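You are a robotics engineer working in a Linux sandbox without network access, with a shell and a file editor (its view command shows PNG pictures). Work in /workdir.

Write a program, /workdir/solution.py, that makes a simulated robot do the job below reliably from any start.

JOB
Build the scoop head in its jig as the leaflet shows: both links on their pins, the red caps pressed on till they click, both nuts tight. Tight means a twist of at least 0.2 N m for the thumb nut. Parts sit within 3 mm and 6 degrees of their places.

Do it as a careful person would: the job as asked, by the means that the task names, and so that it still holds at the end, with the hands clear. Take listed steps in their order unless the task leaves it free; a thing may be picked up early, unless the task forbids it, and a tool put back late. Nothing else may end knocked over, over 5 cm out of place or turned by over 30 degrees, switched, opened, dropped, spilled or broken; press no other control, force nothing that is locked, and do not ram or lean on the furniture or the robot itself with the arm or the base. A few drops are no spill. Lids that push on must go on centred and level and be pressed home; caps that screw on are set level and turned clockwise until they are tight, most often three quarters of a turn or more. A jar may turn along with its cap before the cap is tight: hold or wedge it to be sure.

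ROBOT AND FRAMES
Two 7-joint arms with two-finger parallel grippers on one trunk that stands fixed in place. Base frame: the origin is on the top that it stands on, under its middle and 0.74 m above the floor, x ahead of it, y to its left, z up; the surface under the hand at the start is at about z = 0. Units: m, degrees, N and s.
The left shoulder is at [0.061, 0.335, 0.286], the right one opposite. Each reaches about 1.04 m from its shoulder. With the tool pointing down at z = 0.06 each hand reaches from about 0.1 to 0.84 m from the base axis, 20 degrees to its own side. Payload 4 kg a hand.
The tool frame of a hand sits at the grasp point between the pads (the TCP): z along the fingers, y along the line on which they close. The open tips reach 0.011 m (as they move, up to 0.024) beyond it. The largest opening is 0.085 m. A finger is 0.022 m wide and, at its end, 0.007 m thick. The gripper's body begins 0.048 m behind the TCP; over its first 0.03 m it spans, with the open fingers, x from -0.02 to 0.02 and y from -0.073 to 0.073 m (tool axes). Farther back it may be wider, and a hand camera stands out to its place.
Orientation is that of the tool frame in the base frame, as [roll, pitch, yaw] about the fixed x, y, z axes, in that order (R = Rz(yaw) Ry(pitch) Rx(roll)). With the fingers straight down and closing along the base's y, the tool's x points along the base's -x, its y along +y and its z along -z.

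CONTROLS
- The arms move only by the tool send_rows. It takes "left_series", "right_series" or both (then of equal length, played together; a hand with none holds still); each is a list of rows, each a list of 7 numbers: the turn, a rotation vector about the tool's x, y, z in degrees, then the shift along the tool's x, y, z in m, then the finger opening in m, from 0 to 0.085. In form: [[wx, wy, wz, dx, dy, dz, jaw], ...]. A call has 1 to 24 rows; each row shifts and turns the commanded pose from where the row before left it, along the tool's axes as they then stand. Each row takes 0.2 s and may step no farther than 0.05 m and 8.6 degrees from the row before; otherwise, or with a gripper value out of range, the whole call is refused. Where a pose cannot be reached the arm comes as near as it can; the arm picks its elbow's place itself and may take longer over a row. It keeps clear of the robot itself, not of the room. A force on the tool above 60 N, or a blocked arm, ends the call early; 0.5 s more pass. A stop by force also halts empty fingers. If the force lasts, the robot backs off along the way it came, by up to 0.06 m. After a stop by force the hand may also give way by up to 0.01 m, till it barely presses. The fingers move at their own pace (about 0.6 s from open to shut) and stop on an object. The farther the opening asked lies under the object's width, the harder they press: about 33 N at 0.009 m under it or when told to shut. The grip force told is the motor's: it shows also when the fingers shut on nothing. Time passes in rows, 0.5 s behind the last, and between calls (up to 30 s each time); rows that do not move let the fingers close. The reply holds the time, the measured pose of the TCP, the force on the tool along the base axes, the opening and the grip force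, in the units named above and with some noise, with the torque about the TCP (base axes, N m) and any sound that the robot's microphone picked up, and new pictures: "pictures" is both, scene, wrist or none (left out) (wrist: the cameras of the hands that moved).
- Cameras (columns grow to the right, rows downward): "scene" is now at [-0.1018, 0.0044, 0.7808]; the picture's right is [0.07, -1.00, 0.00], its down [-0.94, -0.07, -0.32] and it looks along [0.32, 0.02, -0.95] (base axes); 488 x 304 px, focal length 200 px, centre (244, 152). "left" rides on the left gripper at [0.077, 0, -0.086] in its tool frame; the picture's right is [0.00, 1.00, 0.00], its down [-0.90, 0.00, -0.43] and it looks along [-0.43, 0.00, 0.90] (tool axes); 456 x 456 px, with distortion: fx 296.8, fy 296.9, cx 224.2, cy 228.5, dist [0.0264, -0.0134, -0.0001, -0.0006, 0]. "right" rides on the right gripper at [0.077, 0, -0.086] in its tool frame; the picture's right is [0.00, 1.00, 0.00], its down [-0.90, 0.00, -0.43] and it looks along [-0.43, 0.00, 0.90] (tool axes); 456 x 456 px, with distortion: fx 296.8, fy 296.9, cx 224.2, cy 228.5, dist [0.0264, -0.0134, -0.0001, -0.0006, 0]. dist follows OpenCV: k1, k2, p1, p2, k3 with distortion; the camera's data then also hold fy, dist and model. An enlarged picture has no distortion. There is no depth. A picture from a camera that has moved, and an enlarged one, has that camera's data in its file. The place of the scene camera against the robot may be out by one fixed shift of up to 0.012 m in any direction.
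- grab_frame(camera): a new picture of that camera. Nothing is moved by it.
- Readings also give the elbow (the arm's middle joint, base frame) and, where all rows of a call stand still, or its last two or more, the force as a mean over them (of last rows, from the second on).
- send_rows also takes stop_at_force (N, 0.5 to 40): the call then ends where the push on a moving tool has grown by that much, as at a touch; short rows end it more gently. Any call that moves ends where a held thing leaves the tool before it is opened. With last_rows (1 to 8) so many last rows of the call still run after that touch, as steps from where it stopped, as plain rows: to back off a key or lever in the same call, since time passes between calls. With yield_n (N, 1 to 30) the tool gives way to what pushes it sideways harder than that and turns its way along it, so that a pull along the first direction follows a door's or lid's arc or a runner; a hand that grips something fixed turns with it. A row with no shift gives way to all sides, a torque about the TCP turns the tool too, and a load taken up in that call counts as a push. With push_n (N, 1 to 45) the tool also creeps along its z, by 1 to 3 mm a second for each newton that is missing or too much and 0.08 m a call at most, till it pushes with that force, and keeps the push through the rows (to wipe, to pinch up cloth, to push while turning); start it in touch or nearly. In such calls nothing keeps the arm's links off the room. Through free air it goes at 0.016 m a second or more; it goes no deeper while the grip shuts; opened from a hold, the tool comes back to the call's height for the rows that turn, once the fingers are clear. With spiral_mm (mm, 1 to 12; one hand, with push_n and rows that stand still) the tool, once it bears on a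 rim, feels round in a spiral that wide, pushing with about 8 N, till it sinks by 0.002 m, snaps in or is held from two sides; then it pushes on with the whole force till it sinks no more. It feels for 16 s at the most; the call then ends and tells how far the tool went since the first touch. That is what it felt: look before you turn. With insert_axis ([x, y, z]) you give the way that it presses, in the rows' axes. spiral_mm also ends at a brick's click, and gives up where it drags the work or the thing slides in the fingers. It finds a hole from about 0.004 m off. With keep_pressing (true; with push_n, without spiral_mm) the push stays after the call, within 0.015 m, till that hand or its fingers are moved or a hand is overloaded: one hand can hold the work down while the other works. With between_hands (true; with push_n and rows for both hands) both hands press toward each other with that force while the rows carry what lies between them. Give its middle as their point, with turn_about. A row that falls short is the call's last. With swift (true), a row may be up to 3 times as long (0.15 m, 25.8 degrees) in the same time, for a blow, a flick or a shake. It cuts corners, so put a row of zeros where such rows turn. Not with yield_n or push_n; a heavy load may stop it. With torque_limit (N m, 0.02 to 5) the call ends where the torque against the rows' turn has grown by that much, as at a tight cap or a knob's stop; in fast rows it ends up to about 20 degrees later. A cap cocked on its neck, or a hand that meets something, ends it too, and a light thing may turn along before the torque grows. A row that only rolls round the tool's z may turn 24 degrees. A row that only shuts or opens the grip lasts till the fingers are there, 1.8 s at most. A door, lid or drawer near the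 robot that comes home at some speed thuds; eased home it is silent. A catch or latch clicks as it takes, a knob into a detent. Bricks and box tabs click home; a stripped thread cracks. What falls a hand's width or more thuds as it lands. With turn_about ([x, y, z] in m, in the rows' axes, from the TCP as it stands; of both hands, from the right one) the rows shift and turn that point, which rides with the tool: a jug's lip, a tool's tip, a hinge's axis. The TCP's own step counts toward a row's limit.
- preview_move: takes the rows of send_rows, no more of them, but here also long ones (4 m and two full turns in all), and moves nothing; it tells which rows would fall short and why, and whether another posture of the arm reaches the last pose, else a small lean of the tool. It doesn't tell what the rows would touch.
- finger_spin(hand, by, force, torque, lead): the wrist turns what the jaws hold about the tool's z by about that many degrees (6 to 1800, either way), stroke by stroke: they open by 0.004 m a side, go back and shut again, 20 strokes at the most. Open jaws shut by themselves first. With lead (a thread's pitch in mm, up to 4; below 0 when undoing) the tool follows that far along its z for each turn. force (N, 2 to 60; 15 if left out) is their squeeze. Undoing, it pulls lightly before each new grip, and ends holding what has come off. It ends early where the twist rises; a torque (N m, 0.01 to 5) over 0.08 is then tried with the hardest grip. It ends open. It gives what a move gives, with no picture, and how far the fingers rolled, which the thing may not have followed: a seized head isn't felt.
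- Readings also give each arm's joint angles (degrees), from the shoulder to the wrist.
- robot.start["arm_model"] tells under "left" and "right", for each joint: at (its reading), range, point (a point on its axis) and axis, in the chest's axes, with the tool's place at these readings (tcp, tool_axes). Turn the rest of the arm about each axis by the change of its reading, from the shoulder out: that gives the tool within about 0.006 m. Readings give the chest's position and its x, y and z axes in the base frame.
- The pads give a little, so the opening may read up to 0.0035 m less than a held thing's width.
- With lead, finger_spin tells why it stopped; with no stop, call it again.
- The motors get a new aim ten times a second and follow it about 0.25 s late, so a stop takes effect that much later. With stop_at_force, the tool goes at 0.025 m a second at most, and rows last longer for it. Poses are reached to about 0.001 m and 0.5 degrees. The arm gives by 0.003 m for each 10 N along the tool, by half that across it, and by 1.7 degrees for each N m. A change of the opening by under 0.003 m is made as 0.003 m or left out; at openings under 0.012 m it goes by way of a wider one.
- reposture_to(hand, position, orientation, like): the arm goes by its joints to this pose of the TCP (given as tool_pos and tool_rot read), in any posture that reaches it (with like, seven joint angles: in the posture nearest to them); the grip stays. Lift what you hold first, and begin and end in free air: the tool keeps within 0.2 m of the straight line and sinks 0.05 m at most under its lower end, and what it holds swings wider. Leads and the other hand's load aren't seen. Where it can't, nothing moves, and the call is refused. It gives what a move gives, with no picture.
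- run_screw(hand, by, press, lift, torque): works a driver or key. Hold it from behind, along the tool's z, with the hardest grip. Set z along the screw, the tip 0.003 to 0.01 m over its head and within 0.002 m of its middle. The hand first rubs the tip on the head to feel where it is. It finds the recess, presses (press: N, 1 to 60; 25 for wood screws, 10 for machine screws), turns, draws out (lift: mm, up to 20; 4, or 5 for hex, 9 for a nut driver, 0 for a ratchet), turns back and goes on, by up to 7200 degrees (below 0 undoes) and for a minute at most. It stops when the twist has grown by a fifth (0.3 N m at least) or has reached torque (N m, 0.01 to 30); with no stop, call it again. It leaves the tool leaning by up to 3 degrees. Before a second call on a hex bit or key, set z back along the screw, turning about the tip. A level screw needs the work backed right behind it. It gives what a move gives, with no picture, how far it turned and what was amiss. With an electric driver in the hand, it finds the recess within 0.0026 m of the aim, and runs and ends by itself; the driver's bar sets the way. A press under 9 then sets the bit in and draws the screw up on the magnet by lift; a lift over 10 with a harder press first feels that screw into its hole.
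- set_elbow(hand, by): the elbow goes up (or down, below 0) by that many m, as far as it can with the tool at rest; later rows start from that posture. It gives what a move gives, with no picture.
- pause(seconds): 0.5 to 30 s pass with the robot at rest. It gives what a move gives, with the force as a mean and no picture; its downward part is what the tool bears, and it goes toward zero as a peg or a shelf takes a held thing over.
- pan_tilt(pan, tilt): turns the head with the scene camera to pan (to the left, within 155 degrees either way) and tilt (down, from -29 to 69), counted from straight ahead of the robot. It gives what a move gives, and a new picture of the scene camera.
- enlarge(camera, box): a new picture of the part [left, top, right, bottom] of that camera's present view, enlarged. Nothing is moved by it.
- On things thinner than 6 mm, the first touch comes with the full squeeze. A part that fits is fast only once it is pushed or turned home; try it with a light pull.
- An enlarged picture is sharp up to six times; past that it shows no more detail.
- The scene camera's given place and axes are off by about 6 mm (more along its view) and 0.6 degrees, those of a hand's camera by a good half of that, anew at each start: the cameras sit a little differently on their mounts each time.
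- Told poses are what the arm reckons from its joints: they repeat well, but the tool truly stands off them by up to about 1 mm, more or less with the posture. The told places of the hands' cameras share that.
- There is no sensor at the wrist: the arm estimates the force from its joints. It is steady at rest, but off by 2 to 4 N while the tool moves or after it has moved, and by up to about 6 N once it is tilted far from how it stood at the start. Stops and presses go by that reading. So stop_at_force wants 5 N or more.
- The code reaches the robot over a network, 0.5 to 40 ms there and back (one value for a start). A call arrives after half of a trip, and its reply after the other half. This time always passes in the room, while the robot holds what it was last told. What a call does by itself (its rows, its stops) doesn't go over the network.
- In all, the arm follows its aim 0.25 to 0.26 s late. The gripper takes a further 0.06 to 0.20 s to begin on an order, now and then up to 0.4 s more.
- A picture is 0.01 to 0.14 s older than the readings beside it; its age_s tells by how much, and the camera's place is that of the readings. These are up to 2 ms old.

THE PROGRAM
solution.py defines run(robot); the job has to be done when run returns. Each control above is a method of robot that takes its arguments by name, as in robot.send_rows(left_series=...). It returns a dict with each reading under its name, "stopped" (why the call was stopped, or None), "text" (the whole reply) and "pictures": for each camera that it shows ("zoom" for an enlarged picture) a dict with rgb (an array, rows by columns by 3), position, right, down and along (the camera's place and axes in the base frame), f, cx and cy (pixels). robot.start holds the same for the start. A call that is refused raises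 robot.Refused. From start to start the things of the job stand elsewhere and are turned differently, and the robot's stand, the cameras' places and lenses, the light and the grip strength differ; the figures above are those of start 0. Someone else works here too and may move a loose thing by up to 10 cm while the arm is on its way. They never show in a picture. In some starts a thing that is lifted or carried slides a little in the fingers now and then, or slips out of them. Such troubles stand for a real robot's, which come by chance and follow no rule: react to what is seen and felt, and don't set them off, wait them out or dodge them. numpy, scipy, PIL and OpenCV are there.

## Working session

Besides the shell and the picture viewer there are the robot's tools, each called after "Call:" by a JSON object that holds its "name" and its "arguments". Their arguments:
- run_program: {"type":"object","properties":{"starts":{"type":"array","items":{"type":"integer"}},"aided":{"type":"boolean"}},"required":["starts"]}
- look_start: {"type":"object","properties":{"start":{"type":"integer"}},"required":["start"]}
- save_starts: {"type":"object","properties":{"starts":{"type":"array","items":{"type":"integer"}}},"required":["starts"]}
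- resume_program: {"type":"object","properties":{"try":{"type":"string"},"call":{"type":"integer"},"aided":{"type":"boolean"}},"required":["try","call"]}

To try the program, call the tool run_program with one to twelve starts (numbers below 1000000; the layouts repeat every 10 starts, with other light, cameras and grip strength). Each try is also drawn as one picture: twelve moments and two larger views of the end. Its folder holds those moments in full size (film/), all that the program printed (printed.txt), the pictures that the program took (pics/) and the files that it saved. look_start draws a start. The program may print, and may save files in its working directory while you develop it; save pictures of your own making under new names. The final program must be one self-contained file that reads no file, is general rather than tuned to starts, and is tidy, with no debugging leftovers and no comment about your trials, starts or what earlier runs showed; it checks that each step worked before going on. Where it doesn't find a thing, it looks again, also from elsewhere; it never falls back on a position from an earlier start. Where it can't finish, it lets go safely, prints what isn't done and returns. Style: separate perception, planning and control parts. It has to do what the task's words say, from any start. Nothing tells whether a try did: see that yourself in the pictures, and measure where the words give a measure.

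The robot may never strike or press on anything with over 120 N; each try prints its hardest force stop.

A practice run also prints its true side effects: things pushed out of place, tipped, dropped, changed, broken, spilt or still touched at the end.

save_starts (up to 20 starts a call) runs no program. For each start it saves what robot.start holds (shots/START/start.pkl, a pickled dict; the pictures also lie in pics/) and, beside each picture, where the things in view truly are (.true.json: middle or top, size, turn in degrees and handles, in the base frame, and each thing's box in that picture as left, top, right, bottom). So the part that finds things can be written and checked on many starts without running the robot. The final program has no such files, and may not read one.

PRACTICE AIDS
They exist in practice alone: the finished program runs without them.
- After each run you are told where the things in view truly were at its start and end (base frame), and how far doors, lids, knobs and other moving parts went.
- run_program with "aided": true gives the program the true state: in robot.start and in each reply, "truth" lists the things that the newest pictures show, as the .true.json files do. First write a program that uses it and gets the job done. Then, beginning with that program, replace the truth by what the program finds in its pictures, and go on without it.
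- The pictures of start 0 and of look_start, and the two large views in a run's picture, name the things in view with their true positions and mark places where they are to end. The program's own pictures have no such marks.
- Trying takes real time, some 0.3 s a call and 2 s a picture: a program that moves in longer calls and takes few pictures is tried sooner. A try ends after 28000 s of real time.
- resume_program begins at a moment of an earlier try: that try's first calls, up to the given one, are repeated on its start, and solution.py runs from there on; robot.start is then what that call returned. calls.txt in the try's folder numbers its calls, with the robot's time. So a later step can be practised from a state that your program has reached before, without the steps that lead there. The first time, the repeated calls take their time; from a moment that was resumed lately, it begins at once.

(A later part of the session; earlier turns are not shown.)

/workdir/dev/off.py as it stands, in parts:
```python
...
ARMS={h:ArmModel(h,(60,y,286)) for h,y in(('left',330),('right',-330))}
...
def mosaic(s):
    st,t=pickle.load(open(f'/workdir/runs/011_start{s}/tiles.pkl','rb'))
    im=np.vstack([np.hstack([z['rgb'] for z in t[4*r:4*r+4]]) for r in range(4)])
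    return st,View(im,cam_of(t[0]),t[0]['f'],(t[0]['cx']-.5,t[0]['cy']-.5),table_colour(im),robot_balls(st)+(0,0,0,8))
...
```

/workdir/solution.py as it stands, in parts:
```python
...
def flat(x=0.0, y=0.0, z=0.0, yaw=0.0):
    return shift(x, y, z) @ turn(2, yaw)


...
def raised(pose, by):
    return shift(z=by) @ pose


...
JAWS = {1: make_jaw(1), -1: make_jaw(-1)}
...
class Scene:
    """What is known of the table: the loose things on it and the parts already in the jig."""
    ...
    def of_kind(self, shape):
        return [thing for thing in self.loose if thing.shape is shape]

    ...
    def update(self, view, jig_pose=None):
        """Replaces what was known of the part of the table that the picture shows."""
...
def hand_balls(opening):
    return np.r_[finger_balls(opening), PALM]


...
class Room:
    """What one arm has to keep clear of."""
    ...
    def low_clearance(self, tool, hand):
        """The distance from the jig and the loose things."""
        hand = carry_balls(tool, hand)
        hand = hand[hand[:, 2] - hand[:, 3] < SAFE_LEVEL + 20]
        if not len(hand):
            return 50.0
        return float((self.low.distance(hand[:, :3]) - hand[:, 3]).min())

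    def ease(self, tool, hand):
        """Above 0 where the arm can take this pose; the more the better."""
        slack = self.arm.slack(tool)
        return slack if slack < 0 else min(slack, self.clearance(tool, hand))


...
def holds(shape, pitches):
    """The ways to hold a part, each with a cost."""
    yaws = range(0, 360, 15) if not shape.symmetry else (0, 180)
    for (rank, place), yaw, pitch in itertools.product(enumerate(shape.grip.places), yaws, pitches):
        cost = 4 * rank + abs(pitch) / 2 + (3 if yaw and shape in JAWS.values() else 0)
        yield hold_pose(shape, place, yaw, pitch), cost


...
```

```bash
cd /workdir; cat src/40_kinematics.py src/50_planning.py src/60_control.py
```

```text
# =============================================================================
# Planning
# =============================================================================

DOWN = turn(0, 180)     # the tool pointing down, its camera toward +x


class ArmModel:
    """An arm's joints and outline, good to about a centimetre."""

    def __init__(self, name, shoulder):
        self.name, self.shoulder = name, np.asarray(shoulder, float)
        self.sign = 1 if name == "right" else -1
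        foot = self.shoulder * (1, 1, 0)
        self.column = np.r_[beads(foot, foot + (0, 0, 200), 50, 8), beads(foot - (30, 0, 0), foot - (30, 0, -80), 36),
                            [(*self.shoulder, 70)]]

    def frames(self, joints):
        """The elbow's place and the tool's pose."""
        q, s = joints, self.sign
        elbow = shift(*self.shoulder) @ turn(2, s * q[0]) @ turn(1, q[1]) @ shift(z=UPPER_ARM)
        wrist = elbow @ turn(2, -s * q[2]) @ turn(1, q[3]) @ shift(z=FOREARM)
        tool = wrist @ turn(2, -s * q[4]) @ turn(1, q[5]) @ turn(2, 180 - s * q[6]) @ shift(z=WRIST_TO_TCP)
        return elbow[:3, 3], tool

    def posture(self, tool):
        """The joint angles, with the elbow on top, that give this pose; None beyond the arm's length."""
        x, y, z = tool[:3, 3] - WRIST_TO_TCP * tool[:3, 2] - self.shoulder
        span = math.sqrt(x * x + y * y + z * z)
        if not 130 < span < UPPER_ARM + FOREARM:
            return None
        azimuth = math.degrees(math.atan2(y, x))
        lift = math.acos((UPPER_ARM ** 2 + span ** 2 - FOREARM ** 2) / (2 * UPPER_ARM * span))
        upper = math.degrees(math.atan2(math.hypot(x, y), z) - lift)
        bend = math.degrees(math.acos((span ** 2 - UPPER_ARM ** 2 - FOREARM ** 2) / (2 * UPPER_ARM * FOREARM)))
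        w = turn(1, -upper - bend) @ turn(2, -azimuth) @ tool @ turn(2, 180)
        wrist = np.degrees([math.atan2(w[1, 2], w[0, 2]), math.acos(np.clip(w[2, 2], -1, 1)),
                            math.atan2(w[2, 1], -w[2, 0])])
        s = self.sign
        return np.array([s * azimuth, upper, 0.0, bend, -s * wrist[0], wrist[1], -s * wrist[2]])

    def slack(self, tool):
        """By how many degrees the joint nearest its end could still turn."""
        q = self.posture(tool)
        if q is None:
            return -180.0
        return float(min(170 - abs(q[0]), q[1] + 25, q[3] - 14, 145 - q[3] + 3, 170 - abs(q[4]),
                         q[5] - 8, 117 - q[5], 168 - abs(q[6])))

    def limb_balls(self, tool, elbow=None):
        """The upper arm and the forearm."""
        if elbow is None:
            elbow = self.frames(self.posture(tool))[0]
        wrist = tool[:3, 3] - WRIST_TO_TCP * tool[:3, 2]
        return np.r_[beads(self.shoulder, elbow, 56, 9)[1:], [(*elbow, 68)], beads(elbow, wrist, 52, 7)]

    def to_polar(self, tool):
        """The wrist's bearing and radius, the TCP's height, the tool's lean (two values) and spin."""
        x, y, _ = tool[:3, 3] - WRIST_TO_TCP * tool[:3, 2] - self.shoulder
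        bearing = math.degrees(math.atan2(y, x))
        local = turn(2, -bearing) @ tool @ DOWN
        axis = np.array([-local[1, 2], local[0, 2]])
        lean = axis / max(np.hypot(*axis), 1e-9) * lean_of(local)
        spin = yaw_of(from_step([0, 0, 0, *-lean, 0]) @ local)
        return np.array([bearing, math.hypot(x, y), tool[2, 3], *lean, spin])

    def from_polar(self, polar):
        bearing, radius, height, *lean, spin = polar
        tool = (shift(*self.shoulder) @ turn(2, bearing) @ shift(radius) @ from_step([0, 0, 0, *lean, 0])
                @ turn(2, spin) @ DOWN @ shift(z=WRIST_TO_TCP))
        tool[2, 3] = height
        return tool


def hand_balls(opening):
    return np.r_[finger_balls(opening), PALM]
SAFE_LEVEL = 112.0      # above the jig and all loose things


class Room:
    """What one arm has to keep clear of."""

    def __init__(self, arm, scene, other_arm, leave_out=(), jig_pose=None):
        self.arm, self.table = arm, scene.table
        self.balls = np.r_[MAST + (0, 0, 0, 10), HEAD, other_arm + (0, 0, 0, 15)]
        self.tall = Solids()
        if scene.leaflet:
            behind = carry(inv(scene.table.pose), carry(scene.leaflet.pose, (0, 1000, 0)))
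            side = abs(behind[:2]).argmax()
            wall = np.zeros((1, 4))
            wall[0, side], wall[0, 3] = -np.sign(behind[side]), scene.table.half[side] + 5
            self.tall = scene.leaflet.solids.grown(20) + Solids([wall]).moved(scene.table.pose)
        things = [thing for thing in scene.loose if thing not in leave_out]
        self.low = solids_of(things + (scene.assembly(jig_pose) if scene.jig else []))

    def clearance(self, tool, hand, elbow=None):
        """The room to spare from tall things; `hand` is the hand with its load, as balls."""
        hand = carry_balls(tool, hand)
        body = np.r_[hand, self.arm.limb_balls(tool, elbow)[2:]]
        return min(ball_gap(body, self.balls), ball_gap(hand, self.arm.column) - 8,
                   float((self.tall.distance(body[:, :3]) - body[:, 3]).min()),
                   float(self.table.inset(tool[:3, 3])) + 130)

    def low_clearance(self, tool, hand):
        """The distance from the jig and the loose things."""
        hand = carry_balls(tool, hand)
        hand = hand[hand[:, 2] - hand[:, 3] < SAFE_LEVEL + 20]
        if not len(hand):
            return 50.0
        return float((self.low.distance(hand[:, :3]) - hand[:, 3]).min())

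    def ease(self, tool, hand):
        """Above 0 where the arm can take this pose; the more the better."""
        slack = self.arm.slack(tool)
        return slack if slack < 0 else min(slack, self.clearance(tool, hand))


def lowest(tool, balls):
    return float((carry(tool, balls[:, :3])[:, 2] - balls[:, 3]).min())


def lifted(tool, hand, level=SAFE_LEVEL):
    """The pose, raised until the hand and its load are above that level."""
    return raised(tool, max(0.0, level - lowest(tool, hand)))


def leg_poses(arm, start, end, stride):
    """Poses from one polar place to another, no more than `stride` apart."""
    probe = [arm.from_polar(polar) for polar in np.linspace(start, end, 7)]
    steps = np.array([to_step(inv(a) @ b) for a, b in zip(probe, probe[1:])])
    length = max(np.linalg.norm(steps[:, :3], axis=1).max(), 5.5 * np.linalg.norm(steps[:, 3:], axis=1).max())
    return [arm.from_polar(polar) for polar in np.linspace(start, end, math.ceil(6 * length / stride) + 1)[1:]]


def find_route(room, start, goal, hand, stride):
    """A clear way through the air as a list of legs, each a list of poses; or None."""
    arm = room.arm
    a, b = arm.to_polar(start), arm.to_polar(goal)
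    least = min(0.0, room.ease(start, hand) - 1)
    least_low = min(10.0, room.low_clearance(start, hand) - 1, room.low_clearance(goal, hand) - 1)

    def candidates():
        yield [a, b]
        for height, radius, turn_first in itertools.product(
                (max(a[2], b[2]), 230, 320, 380), (None, 275, 360, 480, 620), (0, 1)):
            up, over = a.copy(), b.copy()
            up[2] = over[2] = max(height, a[2], b[2])
            if radius is None:
                yield [a, up, np.r_[up[:3], over[3:]] if turn_first else up, over, b]
            else:
                attitude = (over if turn_first else up)[3:]
                yield [a, up, np.r_[up[0], radius, up[2], attitude], np.r_[over[0], radius, up[2], attitude], over, b]

    verdicts = {}

    def clear_leg(here, there):
        key = here.tobytes(), there.tobytes()
        if key not in verdicts:
            poses = leg_poses(arm, here, there, 20)
            verdicts[key] = all(room.ease(pose, hand) >= least and room.low_clearance(pose, hand) >= least_low
                                for pose in poses[::-1])
        return verdicts[key]

    for stops in candidates():
        legs = [(here, there) for here, there in zip(stops, stops[1:]) if abs(here - there).max() > 0.01]
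        if all(clear_leg(*leg) for leg in legs):
            return [leg_poses(arm, *leg, stride) for leg in legs]
    return None


def hold_pose(shape, place, yaw, pitch):
    """The tool's pose in the frame of a part that it holds, leaning about its closing axis."""
    grip = shape.grip
    tip, depth = tip_reach(grip.width), grip.depth
    contact = np.array([0.0, tip - 0.6 * depth])
    if pitch:
        # The middle of the level line across the pad, that high above its lowest corner.
        s, c = math.sin(math.radians(abs(pitch))), math.cos(math.radians(pitch))
        rise = 0.6 * depth
        along_tip = min(2 * PAD_HALF_WIDTH, rise / s)
        contact = np.array([np.sign(pitch) * (PAD_HALF_WIDTH - along_tip / 2),
                            tip - (2 * rise - along_tip * s) / c / 2])
    point = shift(place, 0, grip.top - 0.4 * depth)
    return point @ turn(2, yaw) @ turn(1, pitch) @ DOWN @ shift(-contact[0], 0, -contact[1])


def holds(shape, pitches):
    """The ways to hold a part, each with a cost."""
    yaws = range(0, 360, 15) if not shape.symmetry else (0, 180)
    for (rank, place), yaw, pitch in itertools.product(enumerate(shape.grip.places), yaws, pitches):
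        cost = 4 * rank + abs(pitch) / 2 + (3 if yaw and shape in JAWS.values() else 0)
        yield hold_pose(shape, place, yaw, pitch), cost


def approach_ease(room, tool, opening, load=np.empty((0, 4)), least_gap=1.0):
    """How well the hand can come straight down to this pose, or below 0."""
    hand = hand_balls(opening)
    above = lifted(tool, np.r_[hand, load])
    ease = min(room.ease(tool, hand), room.ease(above, np.r_[hand, load]))
    if ease < 0:
        return ease
    gap = min(room.low_clearance(raised(tool, by), hand) for by in (0, 8, 20, 40))
    return min(ease, 25, 5 * (gap - least_gap))


@dataclass
class Plan:
    """A part, the arm that takes it and how, and the pose that the part is to be given."""
    part: Thing
    arm: ArmModel
    hold: np.ndarray
    opening: float
    goal: np.ndarray = None
    merit: float = 0.0


def grasps(room, part, pitches):
    """The grasps with which this arm can take a part where it lies."""
    for hold, cost in holds(part.shape, pitches):
        for play in (12, 6):
            opening = part.shape.grip.width + play
            ease = approach_ease(room, part.pose @ hold, opening)
            if ease > 0:
                yield Plan(part, room.arm, hold, opening, merit=ease - cost + play / 2)
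                break


def seat_turns(shape):
    return range(0, 360, shape.symmetry or 15)


def seat_ease(room, shape, pose, hold):
    load = carry_balls(inv(hold), shape.balls)
    return approach_ease(room, pose @ hold, shape.grip.width + 1, load, least_gap=-0.6)


def direct_plans(room, part, seat):
    """The ways for this arm to take a part from above and put it straight in its seat."""
    shape = part.shape
    if not shape.symmetry:
        upright = hold_pose(shape, 0, 0, 0)
        ease, yaw = max((seat_ease(room, shape, seat @ turn(2, yaw), upright), yaw) for yaw in seat_turns(shape))
    for plan in grasps(room, part, [0]):
        if shape.symmetry:
            ease, turned = max((seat_ease(room, shape, seat @ turn(2, yaw), plan.hold), yaw)
                               for yaw in seat_turns(shape))
        else:
            turned = yaw - yaw_of(plan.hold)
        if ease > 0:
            plan.goal, plan.merit = seat @ turn(2, turned), plan.merit + ease
            yield plan


def look_pose(mount, target, distance, yaw, pitch=0.0, roll=0.0, slant=8.0):
    """The tool's pose from which the camera sees the target, `slant` away from along the tool."""
    tool = turn(2, yaw) @ turn(1, pitch) @ turn(0, roll) @ DOWN
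    ray = np.array([-math.sin(math.radians(slant)), 0, math.cos(math.radians(slant))])
    return shift(*target) @ tool @ shift(*-(mount[:3, 3] + distance * ray))
# =============================================================================
# Control
# =============================================================================

class Trouble(Exception):
    """Something went wrong that another try may put right."""


class GiveUp(Exception):
    """The job cannot be finished."""


def camera_pose(picture):
    pose = shift(*1000 * np.asarray(picture["position"]))
    u, _, vt = np.linalg.svd(np.array([picture["right"], picture["down"], picture["along"]]).T)
    pose[:3, :3] = u @ vt
    return pose


class Hand:
    """One arm with its gripper and its camera."""

    AIM_STEP, AIM_TURN = 1.09, 0.5      # the arm takes its aims in steps of this size

    def __init__(self, rig, name):
        self.rig, self.name = rig, name
        start = rig.robot.start
        foot, shoulder = 1000 * (np.array(start["arm_model"][name]["point"][:2]) + start["chest position"])
        self.model = ArmModel(name, (*foot[:2], shoulder[2]))
        self.read(start)
        picture = start["pictures"][name]
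        self.told_mount = self.mount = inv(self.tool) @ camera_pose(picture)
        self.lens = picture["f"], np.array([picture["cx"], picture["cy"]]), len(picture["rgb"])
        self.table_colour = None
        self.opening = WIDEST_OPENING
        self.held = None        # a Thing with its pose in the tool frame
        self.jig = None         # the jig's pose as this arm reckons it

    def read(self, reply):
        value = lambda key: np.array(reply[f"{self.name}_{key}"], float)
        self.tool = shift(*1000 * value("tool_pos"))
        self.tool[:3, :3] = Rotation.from_euler("xyz", value("tool_rot"), degrees=True).as_matrix()
        self.joints, self.elbow = value("joint angles"), 1000 * value("elbow")
        self.force, self.torque, self.width = value("force"), value("torque"), 1000 * float(value("width"))

    @property
    def outline(self):
        """The hand and its load as balls in the tool frame."""
        balls = hand_balls(min(self.width, WIDEST_OPENING))
        return np.r_[balls, carry_balls(self.held.pose, self.held.shape.balls)] if self.held else balls

    @property
    def body(self):
        return np.r_[self.model.column, self.model.limb_balls(self.tool, self.elbow),
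                     carry_balls(self.tool, hand_balls(min(self.width, WIDEST_OPENING)))]

    # ---- moving ----

    def send(self, steps, **options):
        """Plays steps (shift, turn) in the tool's axes. Returns the reply to the last call."""
        rows = [[*map(float, step[3:]), *(float(mm) / 1000 for mm in step[:3]), self.opening / 1000]
                for step in steps]
        for first in range(0, len(rows), 24):
            reply = self.rig.call("send_rows", **{f"{self.name}_series": rows[first:first + 24]}, **options)
            if reply["stopped"]:
                break
        return reply

    def follow(self, poses, **options):
        return self.send([to_step(inv(a) @ b) for a, b in zip([self.tool] + poses, poses)], **options)

    def line(self, goal, stride=25.0, **options):
        step = to_step(inv(self.tool) @ goal)
        count = math.ceil(max(np.linalg.norm(step[:3]), 5.5 * np.linalg.norm(step[3:]), 0.01) / stride)
        return self.follow([self.tool @ from_step(step * (i + 1) / count) for i in range(count)], **options)

    def error_to(self, goal):
        """The shift and the turn, about the base's axes, that are left to the goal."""
        return np.r_[goal[:3, 3] - self.tool[:3, 3], to_step(goal @ inv(self.tool))[3:]]

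    def align(self, goal):
        """Comes as close to a pose nearby as the arm's steps allow."""
        self.line(goal, 10)
        steps = np.repeat([self.AIM_STEP, self.AIM_TURN], 3)
        for _ in range(3):
            error = self.error_to(goal)
            error = np.round(error / steps) * steps * (abs(error) > 0.6 * steps)
            if not error.any():
                break
            self.line(shift(*self.tool[:3, 3] + error[:3]) @ from_step([0, 0, 0, *error[3:]])
                      @ shift(*-self.tool[:3, 3]) @ self.tool)

    def lower(self, by, force, stride=5.0):
        """Goes straight down until it meets that force. Returns whether it did."""
        return bool(self.line(raised(self.tool, -by), stride, stop_at_force=force)["stopped"])

    def rise(self, level=SAFE_LEVEL, gently=0.0):
        if gently:
            self.line(raised(self.tool, gently), 4)
        goal = lifted(self.tool, self.outline, level)
        if goal[2, 3] > self.tool[2, 3] + 1:
            self.line(goal, 20)

    def set_opening(self, opening):
        self.opening = float(np.clip(opening, 0, WIDEST_OPENING))
        return self.send([np.zeros(6)])

    def tidy_posture(self, room):
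        """Brings the elbow back on top, which the plans count on, if there is room for that."""
        posture = self.model.posture(self.tool)
        if posture is None or abs(self.joints - posture).max() < 15:
            return True
        hand = self.outline
        least = min(0.0, room.clearance(self.tool, hand, self.elbow) - 3)
        for joints in np.linspace(self.joints, posture, 9)[1:-1]:
            elbow, tool = self.model.frames(joints)
            if room.clearance(tool, hand, elbow) < least or room.low_clearance(tool, hand) < 10:
                return False
        try:
            self.rig.call("reposture_to", hand=self.name, position=(self.tool[:3, 3] / 1000).tolist(),
                          orientation=Rotation.from_matrix(self.tool[:3, :3]).as_euler("xyz", degrees=True).tolist(),
                          like=posture.tolist())
        except self.rig.robot.Refused:
            return False
        return True

    def fly(self, route, room):
        """Follows a route through the air and checks that it got there."""
        for leg in route:
            for part in np.array_split(np.arange(len(leg)), math.ceil(len(leg) / 14)):
                goal = leg[part[-1]]
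                reply = self.follow([leg[i] for i in part])
                self.check_load()
                error = self.error_to(goal)
                if reply["stopped"] or np.linalg.norm(error[:3]) > 8 or np.linalg.norm(error[3:]) > 3:
                    raise Trouble(f"the {self.name} arm fell short on its way")
                self.tidy_posture(room)

    def check_load(self):
        if self.held and abs(self.width - self.held.shape.grip.width + 1) > 4:
            lost, self.held = self.held, None
            raise Trouble(f"the {lost.shape.name} slipped out")

    # ---- looking ----

    def picture(self, target=None, half_size=0.0):
        """A view of that much round a target, or of all that the camera sees."""
        focal, centre, size = self.lens
        half, middle = size // 2, np.array([size // 2] * 2)
        if target is not None:
            seen = carry(inv(self.tool @ self.mount), target)
            half = int(np.clip(focal * half_size / seen[2], size / 12, size / 2))
            middle = np.clip(centre + focal * seen[:2] / seen[2], half, size - half).astype(int)
        box = [int(edge) for edge in (*middle - half, *middle + half)]
        picture = self.rig.robot.enlarge(camera=self.name, box=box)["pictures"]["zoom"]
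        self.tool[:3, :3] = (camera_pose(picture) @ inv(self.told_mount))[:3, :3]
        own = carry_balls(self.tool, hand_balls(min(self.width, WIDEST_OPENING)) + (0, 0, 0, 1))
        others = np.r_[MAST, self.model.column, self.rig.other(self).body] + (0, 0, 0, 5)
        return View(picture["rgb"], self.tool @ self.mount, picture["f"],
                    (picture["cx"] - 0.5, picture["cy"] - 0.5), self.table_colour, np.r_[own, others])


class Rig:
    """The robot: its two hands and its head camera."""

    def __init__(self, robot):
        self.robot = robot
        self.hands = [Hand(self, "left"), Hand(self, "right")]

    def other(self, hand):
        return self.hands[hand is self.hands[0]]

    def call(self, control, **arguments):
        reply = getattr(self.robot, control)(**arguments)
        for hand in self.hands:
            hand.read(reply)
        return reply

    def rest(self):
        return self.call("pause", seconds=0.5)

    def overview(self):
        """The head camera's view, put together from enlarged tiles."""
        height, width = self.robot.start["pictures"]["scene"]["rgb"].shape[:2]
        w, h = width // 4, height // 4
        tiles = [[self.robot.enlarge(camera="scene", box=[w * i, h * j, w * i + w, h * j + h])["pictures"]["zoom"]
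                  for i in range(4)] for j in range(4)]
        rgb = np.vstack([np.hstack([tile["rgb"] for tile in row]) for row in tiles])
        first = tiles[0][0]
        balls = np.concatenate([MAST] + [hand.body for hand in self.hands]) + (0, 0, 0, 8)
        return View(rgb, camera_pose(first), first["f"], (first["cx"] - 0.5, first["cy"] - 0.5),
                    table_colour(rgb), balls)
```

```bash
cd /workdir; ls dev runs; cat dev/build.py dev/off.py dev/t_plan.py; cat dev/mont.py
```

```text
dev:
base.py
build.py
colstat.py
jigfit.pkl
jigfit2.pkl
m_jig.py
m_jig2.py
m_parts.py
m_parts2.py
meas.py
mont.py
off.py
scenes.pkl
sol.py
t_plan.py
t_scene.py
tri.py

runs:
002_start1
003_start0
004_start0
005_start0
006_start0
007_start0
008_start0
009_start0
011_start10
011_start11
011_start12
011_start13
011_start14
011_start15
011_start16
011_start17
011_start18
011_start19
012_start0
import glob,sys
def source(hook=None):
    s='\n\n'.join(open(f).read().rstrip('\n')+'\n' for f in sorted(glob.glob('/workdir/src/*.py')))
    if hook: s+='\n\n'+'\n'.join(open(f'/workdir/dev/{h}.py').read() for h in hook)
    return s
if __name__=='__main__':
    open('/workdir/solution.py','w').write(source(sys.argv[1:]))
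    open('/workdir/dev/sol.py','w').write(source())
"""offline helpers"""
import pickle,sys,time,numpy as np,cv2
sys.path.insert(0,'/workdir/dev')
from sol import *
np.set_printoptions(precision=1,suppress=True,linewidth=200,legacy='1.25')
def tool_of(r,h):
    T=shift(*np.array(r[h+'_tool_pos'])*1000);T[:3,:3]=Rotation.from_euler('xyz',r[h+'_tool_rot'],degrees=True).as_matrix();return T
def cam_of(p):
    T=shift(*np.array(p['position'])*1000);U,_,V=np.linalg.svd(np.array([p['right'],p['down'],p['along']]).T);T[:3,:3]=U@V;return T
ARMS={h:ArmModel(h,(60,y,286)) for h,y in(('left',330),('right',-330))}
def robot_balls(st):
    b=[MAST]
    for h,a in ARMS.items():
        T=tool_of(st,h);b+=[a.column,a.limb_balls(T,np.array(st[h+'_elbow'])*1000),carry_balls(T,hand_balls(st[h+'_width']*1000))]
    return np.concatenate(b)
def mosaic(s):
    st,t=pickle.load(open(f'/workdir/runs/011_start{s}/tiles.pkl','rb'))
    im=np.vstack([np.hstack([z['rgb'] for z in t[4*r:4*r+4]]) for r in range(4)])
    return st,View(im,cam_of(t[0]),t[0]['f'],(t[0]['cx']-.5,t[0]['cy']-.5),table_colour(im),robot_balls(st)+(0,0,0,8))
PAL=[(BLUE,(60,90,140)),(NEUTRAL,(130,130,130)),(WOOD,(170,130,80)),(PALE,(230,230,230)),(DARK,(20,20,20)),(GREEN,(0,200,0)),(ORANGE,(255,120,0)),(RED,(255,0,0)),(YELLOW,(255,255,0)),(BLOCKED,(90,0,90))]
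def flagpic(v):
    o=np.zeros(v.rgb.shape,np.uint8);o[:]=(0,255,255)
    for f,c in PAL:o[v.flags&f>0]=c
    return o
def draw(v,things,im=None,k=1,col=(255,0,255),label=True):
    if im is None:
        im=cv2.resize(v.rgb,None,fx=k,fy=k,interpolation=cv2.INTER_CUBIC);im=(255*(im/255.)**.7).astype(np.uint8)
    for t in things:
        eye=carry(inv(t.pose),v.eye);e=t.shape.edges_from(eye);e=e[~t.shape.solids.grown(-.15).hide(eye,e[:,:3])]
        for u in v.project(carry(t.pose,e[:,:3])):
            if abs(u).max()<4000: cv2.circle(im,(int(((u[0]+.5)*k-.5)*16),int(((u[1]+.5)*k-.5)*16)),16,col,-1,cv2.LINE_AA,4)
        u=v.project(t.centre)*k
        if label and abs(u).max()<4000: cv2.putText(im,t.shape.name,(int(u[0])+12,int(u[1])-12),0,.5,(255,255,0),1)
    return im
def sheet(ims,out='/workdir/pics/a.png',c=2,w=None):
    ims=[cv2.resize(i,(w,int(w*i.shape[0]/i.shape[1])),interpolation=cv2.INTER_AREA) if w else i for i in ims]
    H=max(i.shape[0] for i in ims);W=max(i.shape[1] for i in ims)
    ims=[np.pad(i,((0,H-i.shape[0]),(0,W-i.shape[1]),(0,0))) for i in ims]
    while len(ims)%c: ims.append(ims[0]*0)
    cv2.imwrite(out,np.vstack([np.hstack(ims[i:i+c]) for i in range(0,len(ims),c)])[...,::-1])
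from off import *
import re
SH={s.name:s for s in [JIG,BOARD,*PARTS_LIST]}
for s in range(10,20):
    st,v=mosaic(s);sc=Scene(v);sc.update(v);J=sc.jig.pose
    print(s,'jig',J[:2,3],round(yaw_of(J)),'missing',sc.missing(),'unseen',len(sc.unseen))
    seats={JAWS[1]:flat(0,14,21.3),JAWS[-1]:flat(0,-14,21.3),BUSH:flat(-125,0,52),SLIDER:flat(-45,0,52),LINK:flat(-12,24,61,20),CAP:flat(21,36,69),COVER:flat(0,0,71),NUT:flat(-75,0,79)}
    o=[];t0=time.time()
    for p in sc.loose:
        if p.shape is BOARD: continue
        r=''
        for h,a in ARMS.items():
            room=Room(a,sc,ARMS['left' if h=='right' else 'right'].column,[p])
            d=list(direct_plans(room,p,J@seats[p.shape]))
            if d: r+=h[0].upper()+str(int(max(x.merit for x in d)))
            else:
                g=list(grasps(room,p,[0,15,-15,25,-25,35,-35,45,-45,55,-55]))
                if g: b=max(g,key=lambda x:x.merit);r+=f'({h[0]}{int(b.merit)}@{180-lean_of(b.hold):.0f})'
        o.append(f'{p.shape.name}:{r}')
    print('    ',' '.join(o),round(time.time()-t0,1))
import sys,glob
from PIL import Image, ImageDraw
def mont(files,out,cols=3,rot=False,size=None,label=True):
    ims=[Image.open(f).convert('RGB') for f in files]
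    if rot: ims=[i.rotate(180) for i in ims]
    if size: ims=[i.resize((size,int(size*i.size[1]/i.size[0])),Image.LANCZOS) for i in ims]
    w=max(i.size[0] for i in ims);h=max(i.size[1] for i in ims)
    W=Image.new('RGB',(w*cols,h*((len(ims)+cols-1)//cols)))
    for k,i in enumerate(ims):
        if label: ImageDraw.Draw(i).text((3,3),files[k].split('/')[-1],fill=(255,255,0))
        W.paste(i,((k%cols)*w,(k//cols)*h))
    W.save(out)
if __name__=='__main__':
    import argparse
    p=argparse.ArgumentParser();p.add_argument('files',nargs='+');p.add_argument('-o',default='pics/a.png');p.add_argument('-c',type=int,default=3);p.add_argument('-r',action='store_true');p.add_argument('-s',type=int)
    a=p.parse_args();mont(a.files,a.o,a.c,a.r,a.s)
```

```bash
cd /workdir; ls start0/pics runs/012_start0 runs/012_start0/pics | head -60; ls shots/0 shots/0/pics; cat shots/0/pics/*scene*.true.json | head -c 3500
```

```text
runs/012_start0:
calls.txt
film
film.png
pics
printed.txt
shots.pkl
solution.py

runs/012_start0/pics:
000_left.json
000_left.png
000_right.json
000_right.png
000_scene.json
000_scene.png
016_zoom.json
016_zoom.png
019_zoom.json
019_zoom.png

start0/pics:
000_left.json
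000_left.png
000_right.json
000_right.png
000_scene.json
000_scene.png
shots/0:
pics
start.pkl

shots/0/pics:
000_left.json
000_left.png
000_left.true.json
000_right.json
000_right.png
000_right.true.json
000_scene.json
000_scene.png
000_scene.true.json
{"time_s": 0.0, "things": [{"name": "scoop jaw", "centre": [0.278, 0.311, 0.029], "size": [0.046, 0.101, 0.058], "yaw": -98.0, "tilt": 0, "foot_top_z": [0.0, 0.058], "box": [174, 110, 190, 135]}, {"name": "scoop jaw", "centre": [0.003, -0.108, 0.029], "size": [0.046, 0.101, 0.058], "yaw": -117.0, "tilt": 0, "foot_top_z": [0.0, 0.058], "box": [267, 180, 287, 205]}, {"name": "link", "centre": [0.212, -0.262, 0.019], "size": [0.084, 0.013, 0.008], "yaw": -94.0, "tilt": 0, "foot_top_z": [0.015, 0.023], "box": [306, 143, 327, 149]}, {"name": "slider", "centre": [0.367, 0.056, 0.009], "size": [0.038, 0.12, 0.018], "yaw": -160.0, "tilt": 0, "foot_top_z": [0.0, 0.018], "box": [228, 103, 256, 117]}, {"name": "cover plate", "centre": [0.258, -0.123, 0.004], "size": [0.046, 0.148, 0.008], "yaw": -117.0, "tilt": 0, "foot_top_z": [0.0, 0.008], "box": [269, 119, 295, 151]}, {"name": "pin cap", "centre": [0.336, 0.169, 0.007], "size": [0.014, 0.014, 0.014], "yaw": -156.0, "tilt": 0, "foot_top_z": [0.0, 0.015]}, {"name": "thumb nut", "centre": [0.394, 0.396, 0.009], "size": [0.027, 0.027, 0.018], "yaw": -18.0, "tilt": 0, "foot_top_z": [0.0, 0.018], "box": [165, 96, 171, 102]}, {"name": "pin cap", "centre": [0.236, -0.092, 0.015], "size": [0.014, 0.014, 0.014], "yaw": 13.0, "tilt": 0, "foot_top_z": [0.008, 0.023]}, {"name": "thumb nut", "centre": [0.413, -0.381, 0.009], "size": [0.027, 0.027, 0.018], "yaw": -111.0, "tilt": 0, "foot_top_z": [0.0, 0.018], "box": [338, 103, 345, 109]}, {"name": "scoop leaflet", "centre": [0.559, 0.092, 0.133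], "size": [0.42, 0.193, 0.265], "yaw": -94.0, "tilt": 0, "foot_top_z": [0.0, 0.265], "box": [182, 6, 296, 97]}, {"name": "parts board", "centre": [0.181, 0.483, 0.009], "size": [0.13, 0.17, 0.017], "yaw": -70.0, "tilt": 0, "foot_top_z": [0.0, 0.017], "box": [123, 121, 155, 142]}, {"name": "insulating tape", "centre": [0.622, 0.545, 0.01], "size": [0.062, 0.062, 0.019], "yaw": -90.0, "tilt": 0, "foot_top_z": [0.0, 0.019], "box": [140, 51, 154, 64]}]}
```

View /workdir/start0/pics/000_scene.png

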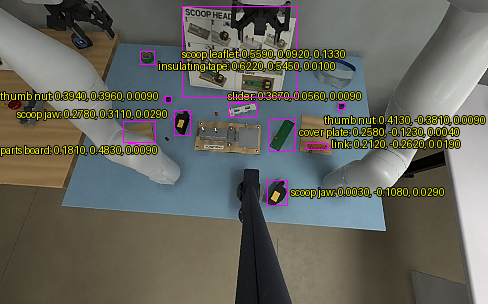

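```bash
cd /workdir/dev; cat > t1.py <<'E'
from off import *
st,v=mosaic(10);sc=Scene(v);sc.update(v);J=sc.jig.pose
for side in (1,-1):
  sh=JAWS[side];seat=J@flat(0,14*side,21.3)
  for h,a in ARMS.items():
    room=Room(a,sc,ARMS['left' if h=='right' else 'right'].column,sc.of_kind(sh))
    for hold,c in holds(sh,[0]):
        T=seat@hold;hand=hand_balls(19)
        print(side,h,c,round(room.ease(T,hand),1),[round(room.low_clearance(raised(T,b),hand),1) for b in (0,8,20,40)])
E
python3 t1.py; ls ../runs/005_start0/pics ../runs/006_start0/pics ../runs/007_start0/pics | tr '\n' ' ' | head -c 3000; cat ../runs/012_start0/solution.py | head -60
```

```text
1 left 0.0 17.6 [-1.1, 5.8, 5.7, 9.9]
1 left 3.0 17.6 [-1.1, 5.8, 5.7, 9.9]
1 left 4.0 17.4 [-1.1, 5.4, 5.3, 9.9]
1 left 7.0 17.4 [-1.1, 5.4, 5.3, 9.9]
1 right 0.0 12.7 [-1.1, 5.8, 5.7, 9.9]
1 right 3.0 30.9 [-1.1, 5.8, 5.7, 9.9]
1 right 4.0 12.6 [-1.1, 5.4, 5.3, 9.9]
1 right 7.0 31.1 [-1.1, 5.4, 5.3, 9.9]
-1 left 0.0 15.9 [-1.1, 5.9, 6.0, 9.9]
-1 left 3.0 15.9 [-1.1, 5.9, 6.0, 9.9]
-1 left 4.0 15.7 [-1.1, 5.6, 5.7, 9.9]
-1 left 7.0 15.7 [-1.1, 5.6, 5.7, 9.9]
-1 right 0.0 9.4 [-1.1, 5.9, 6.0, 9.9]
-1 right 3.0 29.8 [-1.1, 5.9, 6.0, 9.9]
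-1 right 4.0 9.3 [-1.1, 5.6, 5.7, 9.9]
-1 right 7.0 30.0 [-1.1, 5.6, 5.7, 9.9]
../runs/005_start0/pics: 000_left.json 000_left.png 000_right.json 000_right.png 000_scene.json 000_scene.png 006_zoom.json 006_zoom.png 007_zoom.json 007_zoom.png 008_zoom.json 008_zoom.png 011_zoom.json 011_zoom.png 012_zoom.json 012_zoom.png 013_zoom.json 013_zoom.png 017_zoom.json 017_zoom.png 018_zoom.json 018_zoom.png 019_zoom.json 019_zoom.png 023_zoom.json 023_zoom.png 024_zoom.json 024_zoom.png 025_zoom.json 025_zoom.png 028_zoom.json 028_zoom.png 029_zoom.json 029_zoom.png 030_zoom.json 030_zoom.png 034_zoom.json 034_zoom.png 035_zoom.json 035_zoom.png 036_zoom.json 036_zoom.png 040_zoom.json 040_zoom.png 041_zoom.json 041_zoom.png 042_zoom.json 042_zoom.png 046_zoom.json 046_zoom.png 047_zoom.json 047_zoom.png 048_zoom.json 048_zoom.png 052_zoom.json 052_zoom.png 053_zoom.json 053_zoom.png 054_zoom.json 054_zoom.png 058_zoom.json 058_zoom.png 059_zoom.json 059_zoom.png 060_zoom.json 060_zoom.png  ../runs/006_start0/pics: 000_left.json 000_left.png 000_right.json 000_right.png 000_scene.json 000_scene.png 006_zoom.json 006_zoom.png 009_zoom.json 009_zoom.png 013_zoom.json 013_zoom.png 016_zoom.json 016_zoom.png 020_zoom.json 020_zoom.png 024_zoom.json 024_zoom.png 027_zoom.json 027_zoom.png 031_zoom.json 031_zoom.png 035_zoom.json 035_zoom.png 039_zoom.json 039_zoom.png 043_zoom.json 043_zoom.png 047_zoom.json 047_zoom.png 052_zoom.json 052_zoom.png 056_zoom.json 056_zoom.png 060_zoom.json 060_zoom.png 064_zoom.json 064_zoom.png 068_zoom.json 068_zoom.png 072_zoom.json 072_zoom.png 077_zoom.json 077_zoom.png 081_zoom.json 081_zoom.png 086_zoom.json 086_zoom.png 091_zoom.json 091_zoom.png 095_zoom.json 095_zoom.png 099_zoom.json 099_zoom.png 103_zoom.json 103_zoom.png  ../runs/007_start0/pics: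 000_left.json 000_left.png 000_right.json 000_right.png 000_scene.json 000_scene.png 012_zoom.json 012_zoom.png 013_zoom.json 013_zoom.png 017_zoom.json 017_zoom.png 018_zoom.json 018_zoom.png 021_zoom.json 021_zoom.png 022_zoom.json 022_zoom.png 026_zoom.json 026_zoom.png 027_zoom.json 027_zoom.png 030_zoom.json 030_zoom.png 031_zoom.json 031_zoom.png 035_zoom.json 035_zoom.png 036_zoom.json 036_zoom.png 039_zoom.json 039_zoom.png 040_zoom.json 040_zoom.png 044_zoom.json 044_zoom.png 045_zoom.json 045_zoom.png 048_zoom.json 048_zoom.png 049_zoom.json 049_zoom.png 053_zoom.json 053_zoom.png 054_zoom.json 054_zoom.png 057_zoom.json 057_zoom.png 058_zoom.json 058_zoom.png 087_zoom.json 087_zoom.png 088_right.json 088_right.png 091_zoom.json 091_zoom.png 092_right.json 092_right.png 096_zoom.json 096_zoom.png 097_right.json 097_right.png 100_zoom.json 100_zoom.png 101_right.json 101_right.png 105_zoom.json 105_zoom.png 106_right.json 106_right.png 109_zoom.json 109_zoom.png 110_right.json 110_right.png import numpy as np, cv2, math, pickle
from scipy.spatial.transform import Rotation as Rot
CAMP=np.array([0.077,0,-0.086]); CAMZ=np.array([-0.431,0,0.902])
CAMR=np.array([[0,1,0],[-0.902,0,-0.431],[-0.431,0,0.902]]).T
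def down(yaw):
    return Rot.from_euler('xyz',[180,0,yaw],degrees=True).as_matrix()
def rpy(R): return Rot.from_matrix(R).as_euler('xyz',degrees=True).tolist()
def ry(a): return Rot.from_euler('y',a,degrees=True).as_matrix()
def rz(a): return Rot.from_euler('z',a,degrees=True).as_matrix()
def rx(a): return Rot.from_euler('x',a,degrees=True).as_matrix()
SHOTS=[]
LAST={}
def goto(robot,hand,p,R):
    try:
        r=robot.reposture_to(hand=hand,position=list(map(float,p)),orientation=rpy(R))
    except robot.Refused as e:
        print('refused',p,e); return None
    r=robot.pause(seconds=0.5)
    LAST.update(r)
    if r['stopped']: print(r['text'])
    return r
def look(robot,hand,target,dist,R,off=10):
    d=np.array([-math.sin(math.radians(off)),0,math.cos(math.radians(off))])
    return goto(robot,hand,np.array(target)-R@(CAMP+d*dist),R)
def zoom(robot,hand,target,half,tag=''):
    p=np.array(LAST[hand+'_tool_pos']); R=Rot.from_euler('xyz',LAST[hand+'_tool_rot'],degrees=True).as_matrix()
    c=CAMR.T@(R.T@(np.array(target)-p)-CAMP)
    u,v=224.2+296.8*c[0]/c[2],228.5+296.8*c[1]/c[2]; h=min(228,max(38,296.8*half/c[2]))
    u=np.clip(u,h,456-h); v=np.clip(v,h,456-h)
    r=robot.enlarge(camera=hand,box=[int(u-h),int(v-h),int(u-h)+int(2*h),int(v-h)+int(2*h)])
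    z=dict(r['pictures']['zoom']); z.update(tag=tag,hand=hand,tool_pos=p,tool_R=R,joints=LAST[hand+'_joint angles'],keys=list(r.keys()))
    SHOTS.append(z)
    return z
def dump():
    pickle.dump(SHOTS,open('shots.pkl','wb'))
def pose(hand):
    return np.array(LAST[hand+'_tool_pos']),Rot.from_euler('xyz',LAST[hand+'_tool_rot'],degrees=True).as_matrix()
def rows_to(p0,R0,p1,R1,jaw,step=0.045):
    w=Rot.from_matrix(R0.T@R1).as_rotvec(); n=max(1,int(np.ceil(max(np.linalg.norm(p1-p0)/step,np.degrees(np.linalg.norm(w))/8))))
    rows=[];R=R0
    for i in range(n):
        rows.append([*np.degrees(w/n),*(R.T@(p1-p0)/n),jaw]);R=R@Rot.from_rotvec(w/n).as_matrix()
    return [[float(x) for x in r] for r in rows]
def send(robot,hand,rows,**k):
    for i in range(0,len(rows),24):
        r=robot.send_rows(**{hand+'_series':rows[i:i+24]},**k);LAST.update(r)
        if r['stopped']: print('STOP',r['stopped']);break
    return r
def mv(robot,hand,p,R,jaw=0.085,say=True,**k):
    p=np.array(p,float);r=send(robot,hand,rows_to(*pose(hand),p,R,jaw),**k)
    a,B=pose(hand)
    if say:print(hand,'t',r['time'],p.round(3),'err',((a-p)*1000).round(1),np.degrees(Rot.from_matrix(B@R.T).as_rotvec()).round(1),'q',r[hand+'_joint angles'],'F',r[hand+'_force'])
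    return r
def lookp(target,dist,R,off=10):
    d=np.array([-math.sin(math.radians(off)),0,math.cos(math.radians(off))])
    return np.array(target)-R@(CAMP+d*dist)
def aim(c,t):
    c=np.array(c,float);z=np.array(t)-c;z/=np.linalg.norm(z);r=np.cross(z,[0,0,1]);r/=np.linalg.norm(r);d=np.cross(z,r)
    R=np.c_[r,d,z]@np.linalg.inv(CAMR);U,_,V=np.linalg.svd(R);R=U@V
    return c-R@CAMP,R
```

```bash
cd /workdir; python3 dev/mont.py runs/005_start0/pics/006_zoom.png runs/005_start0/pics/017_zoom.png runs/006_start0/pics/013_zoom.png runs/006_start0/pics/020_zoom.png runs/007_start0/pics/087_zoom.png runs/007_start0/pics/088_right.png -c 3 -s 456 -o pics/a.png
```

```text
(no output)
```

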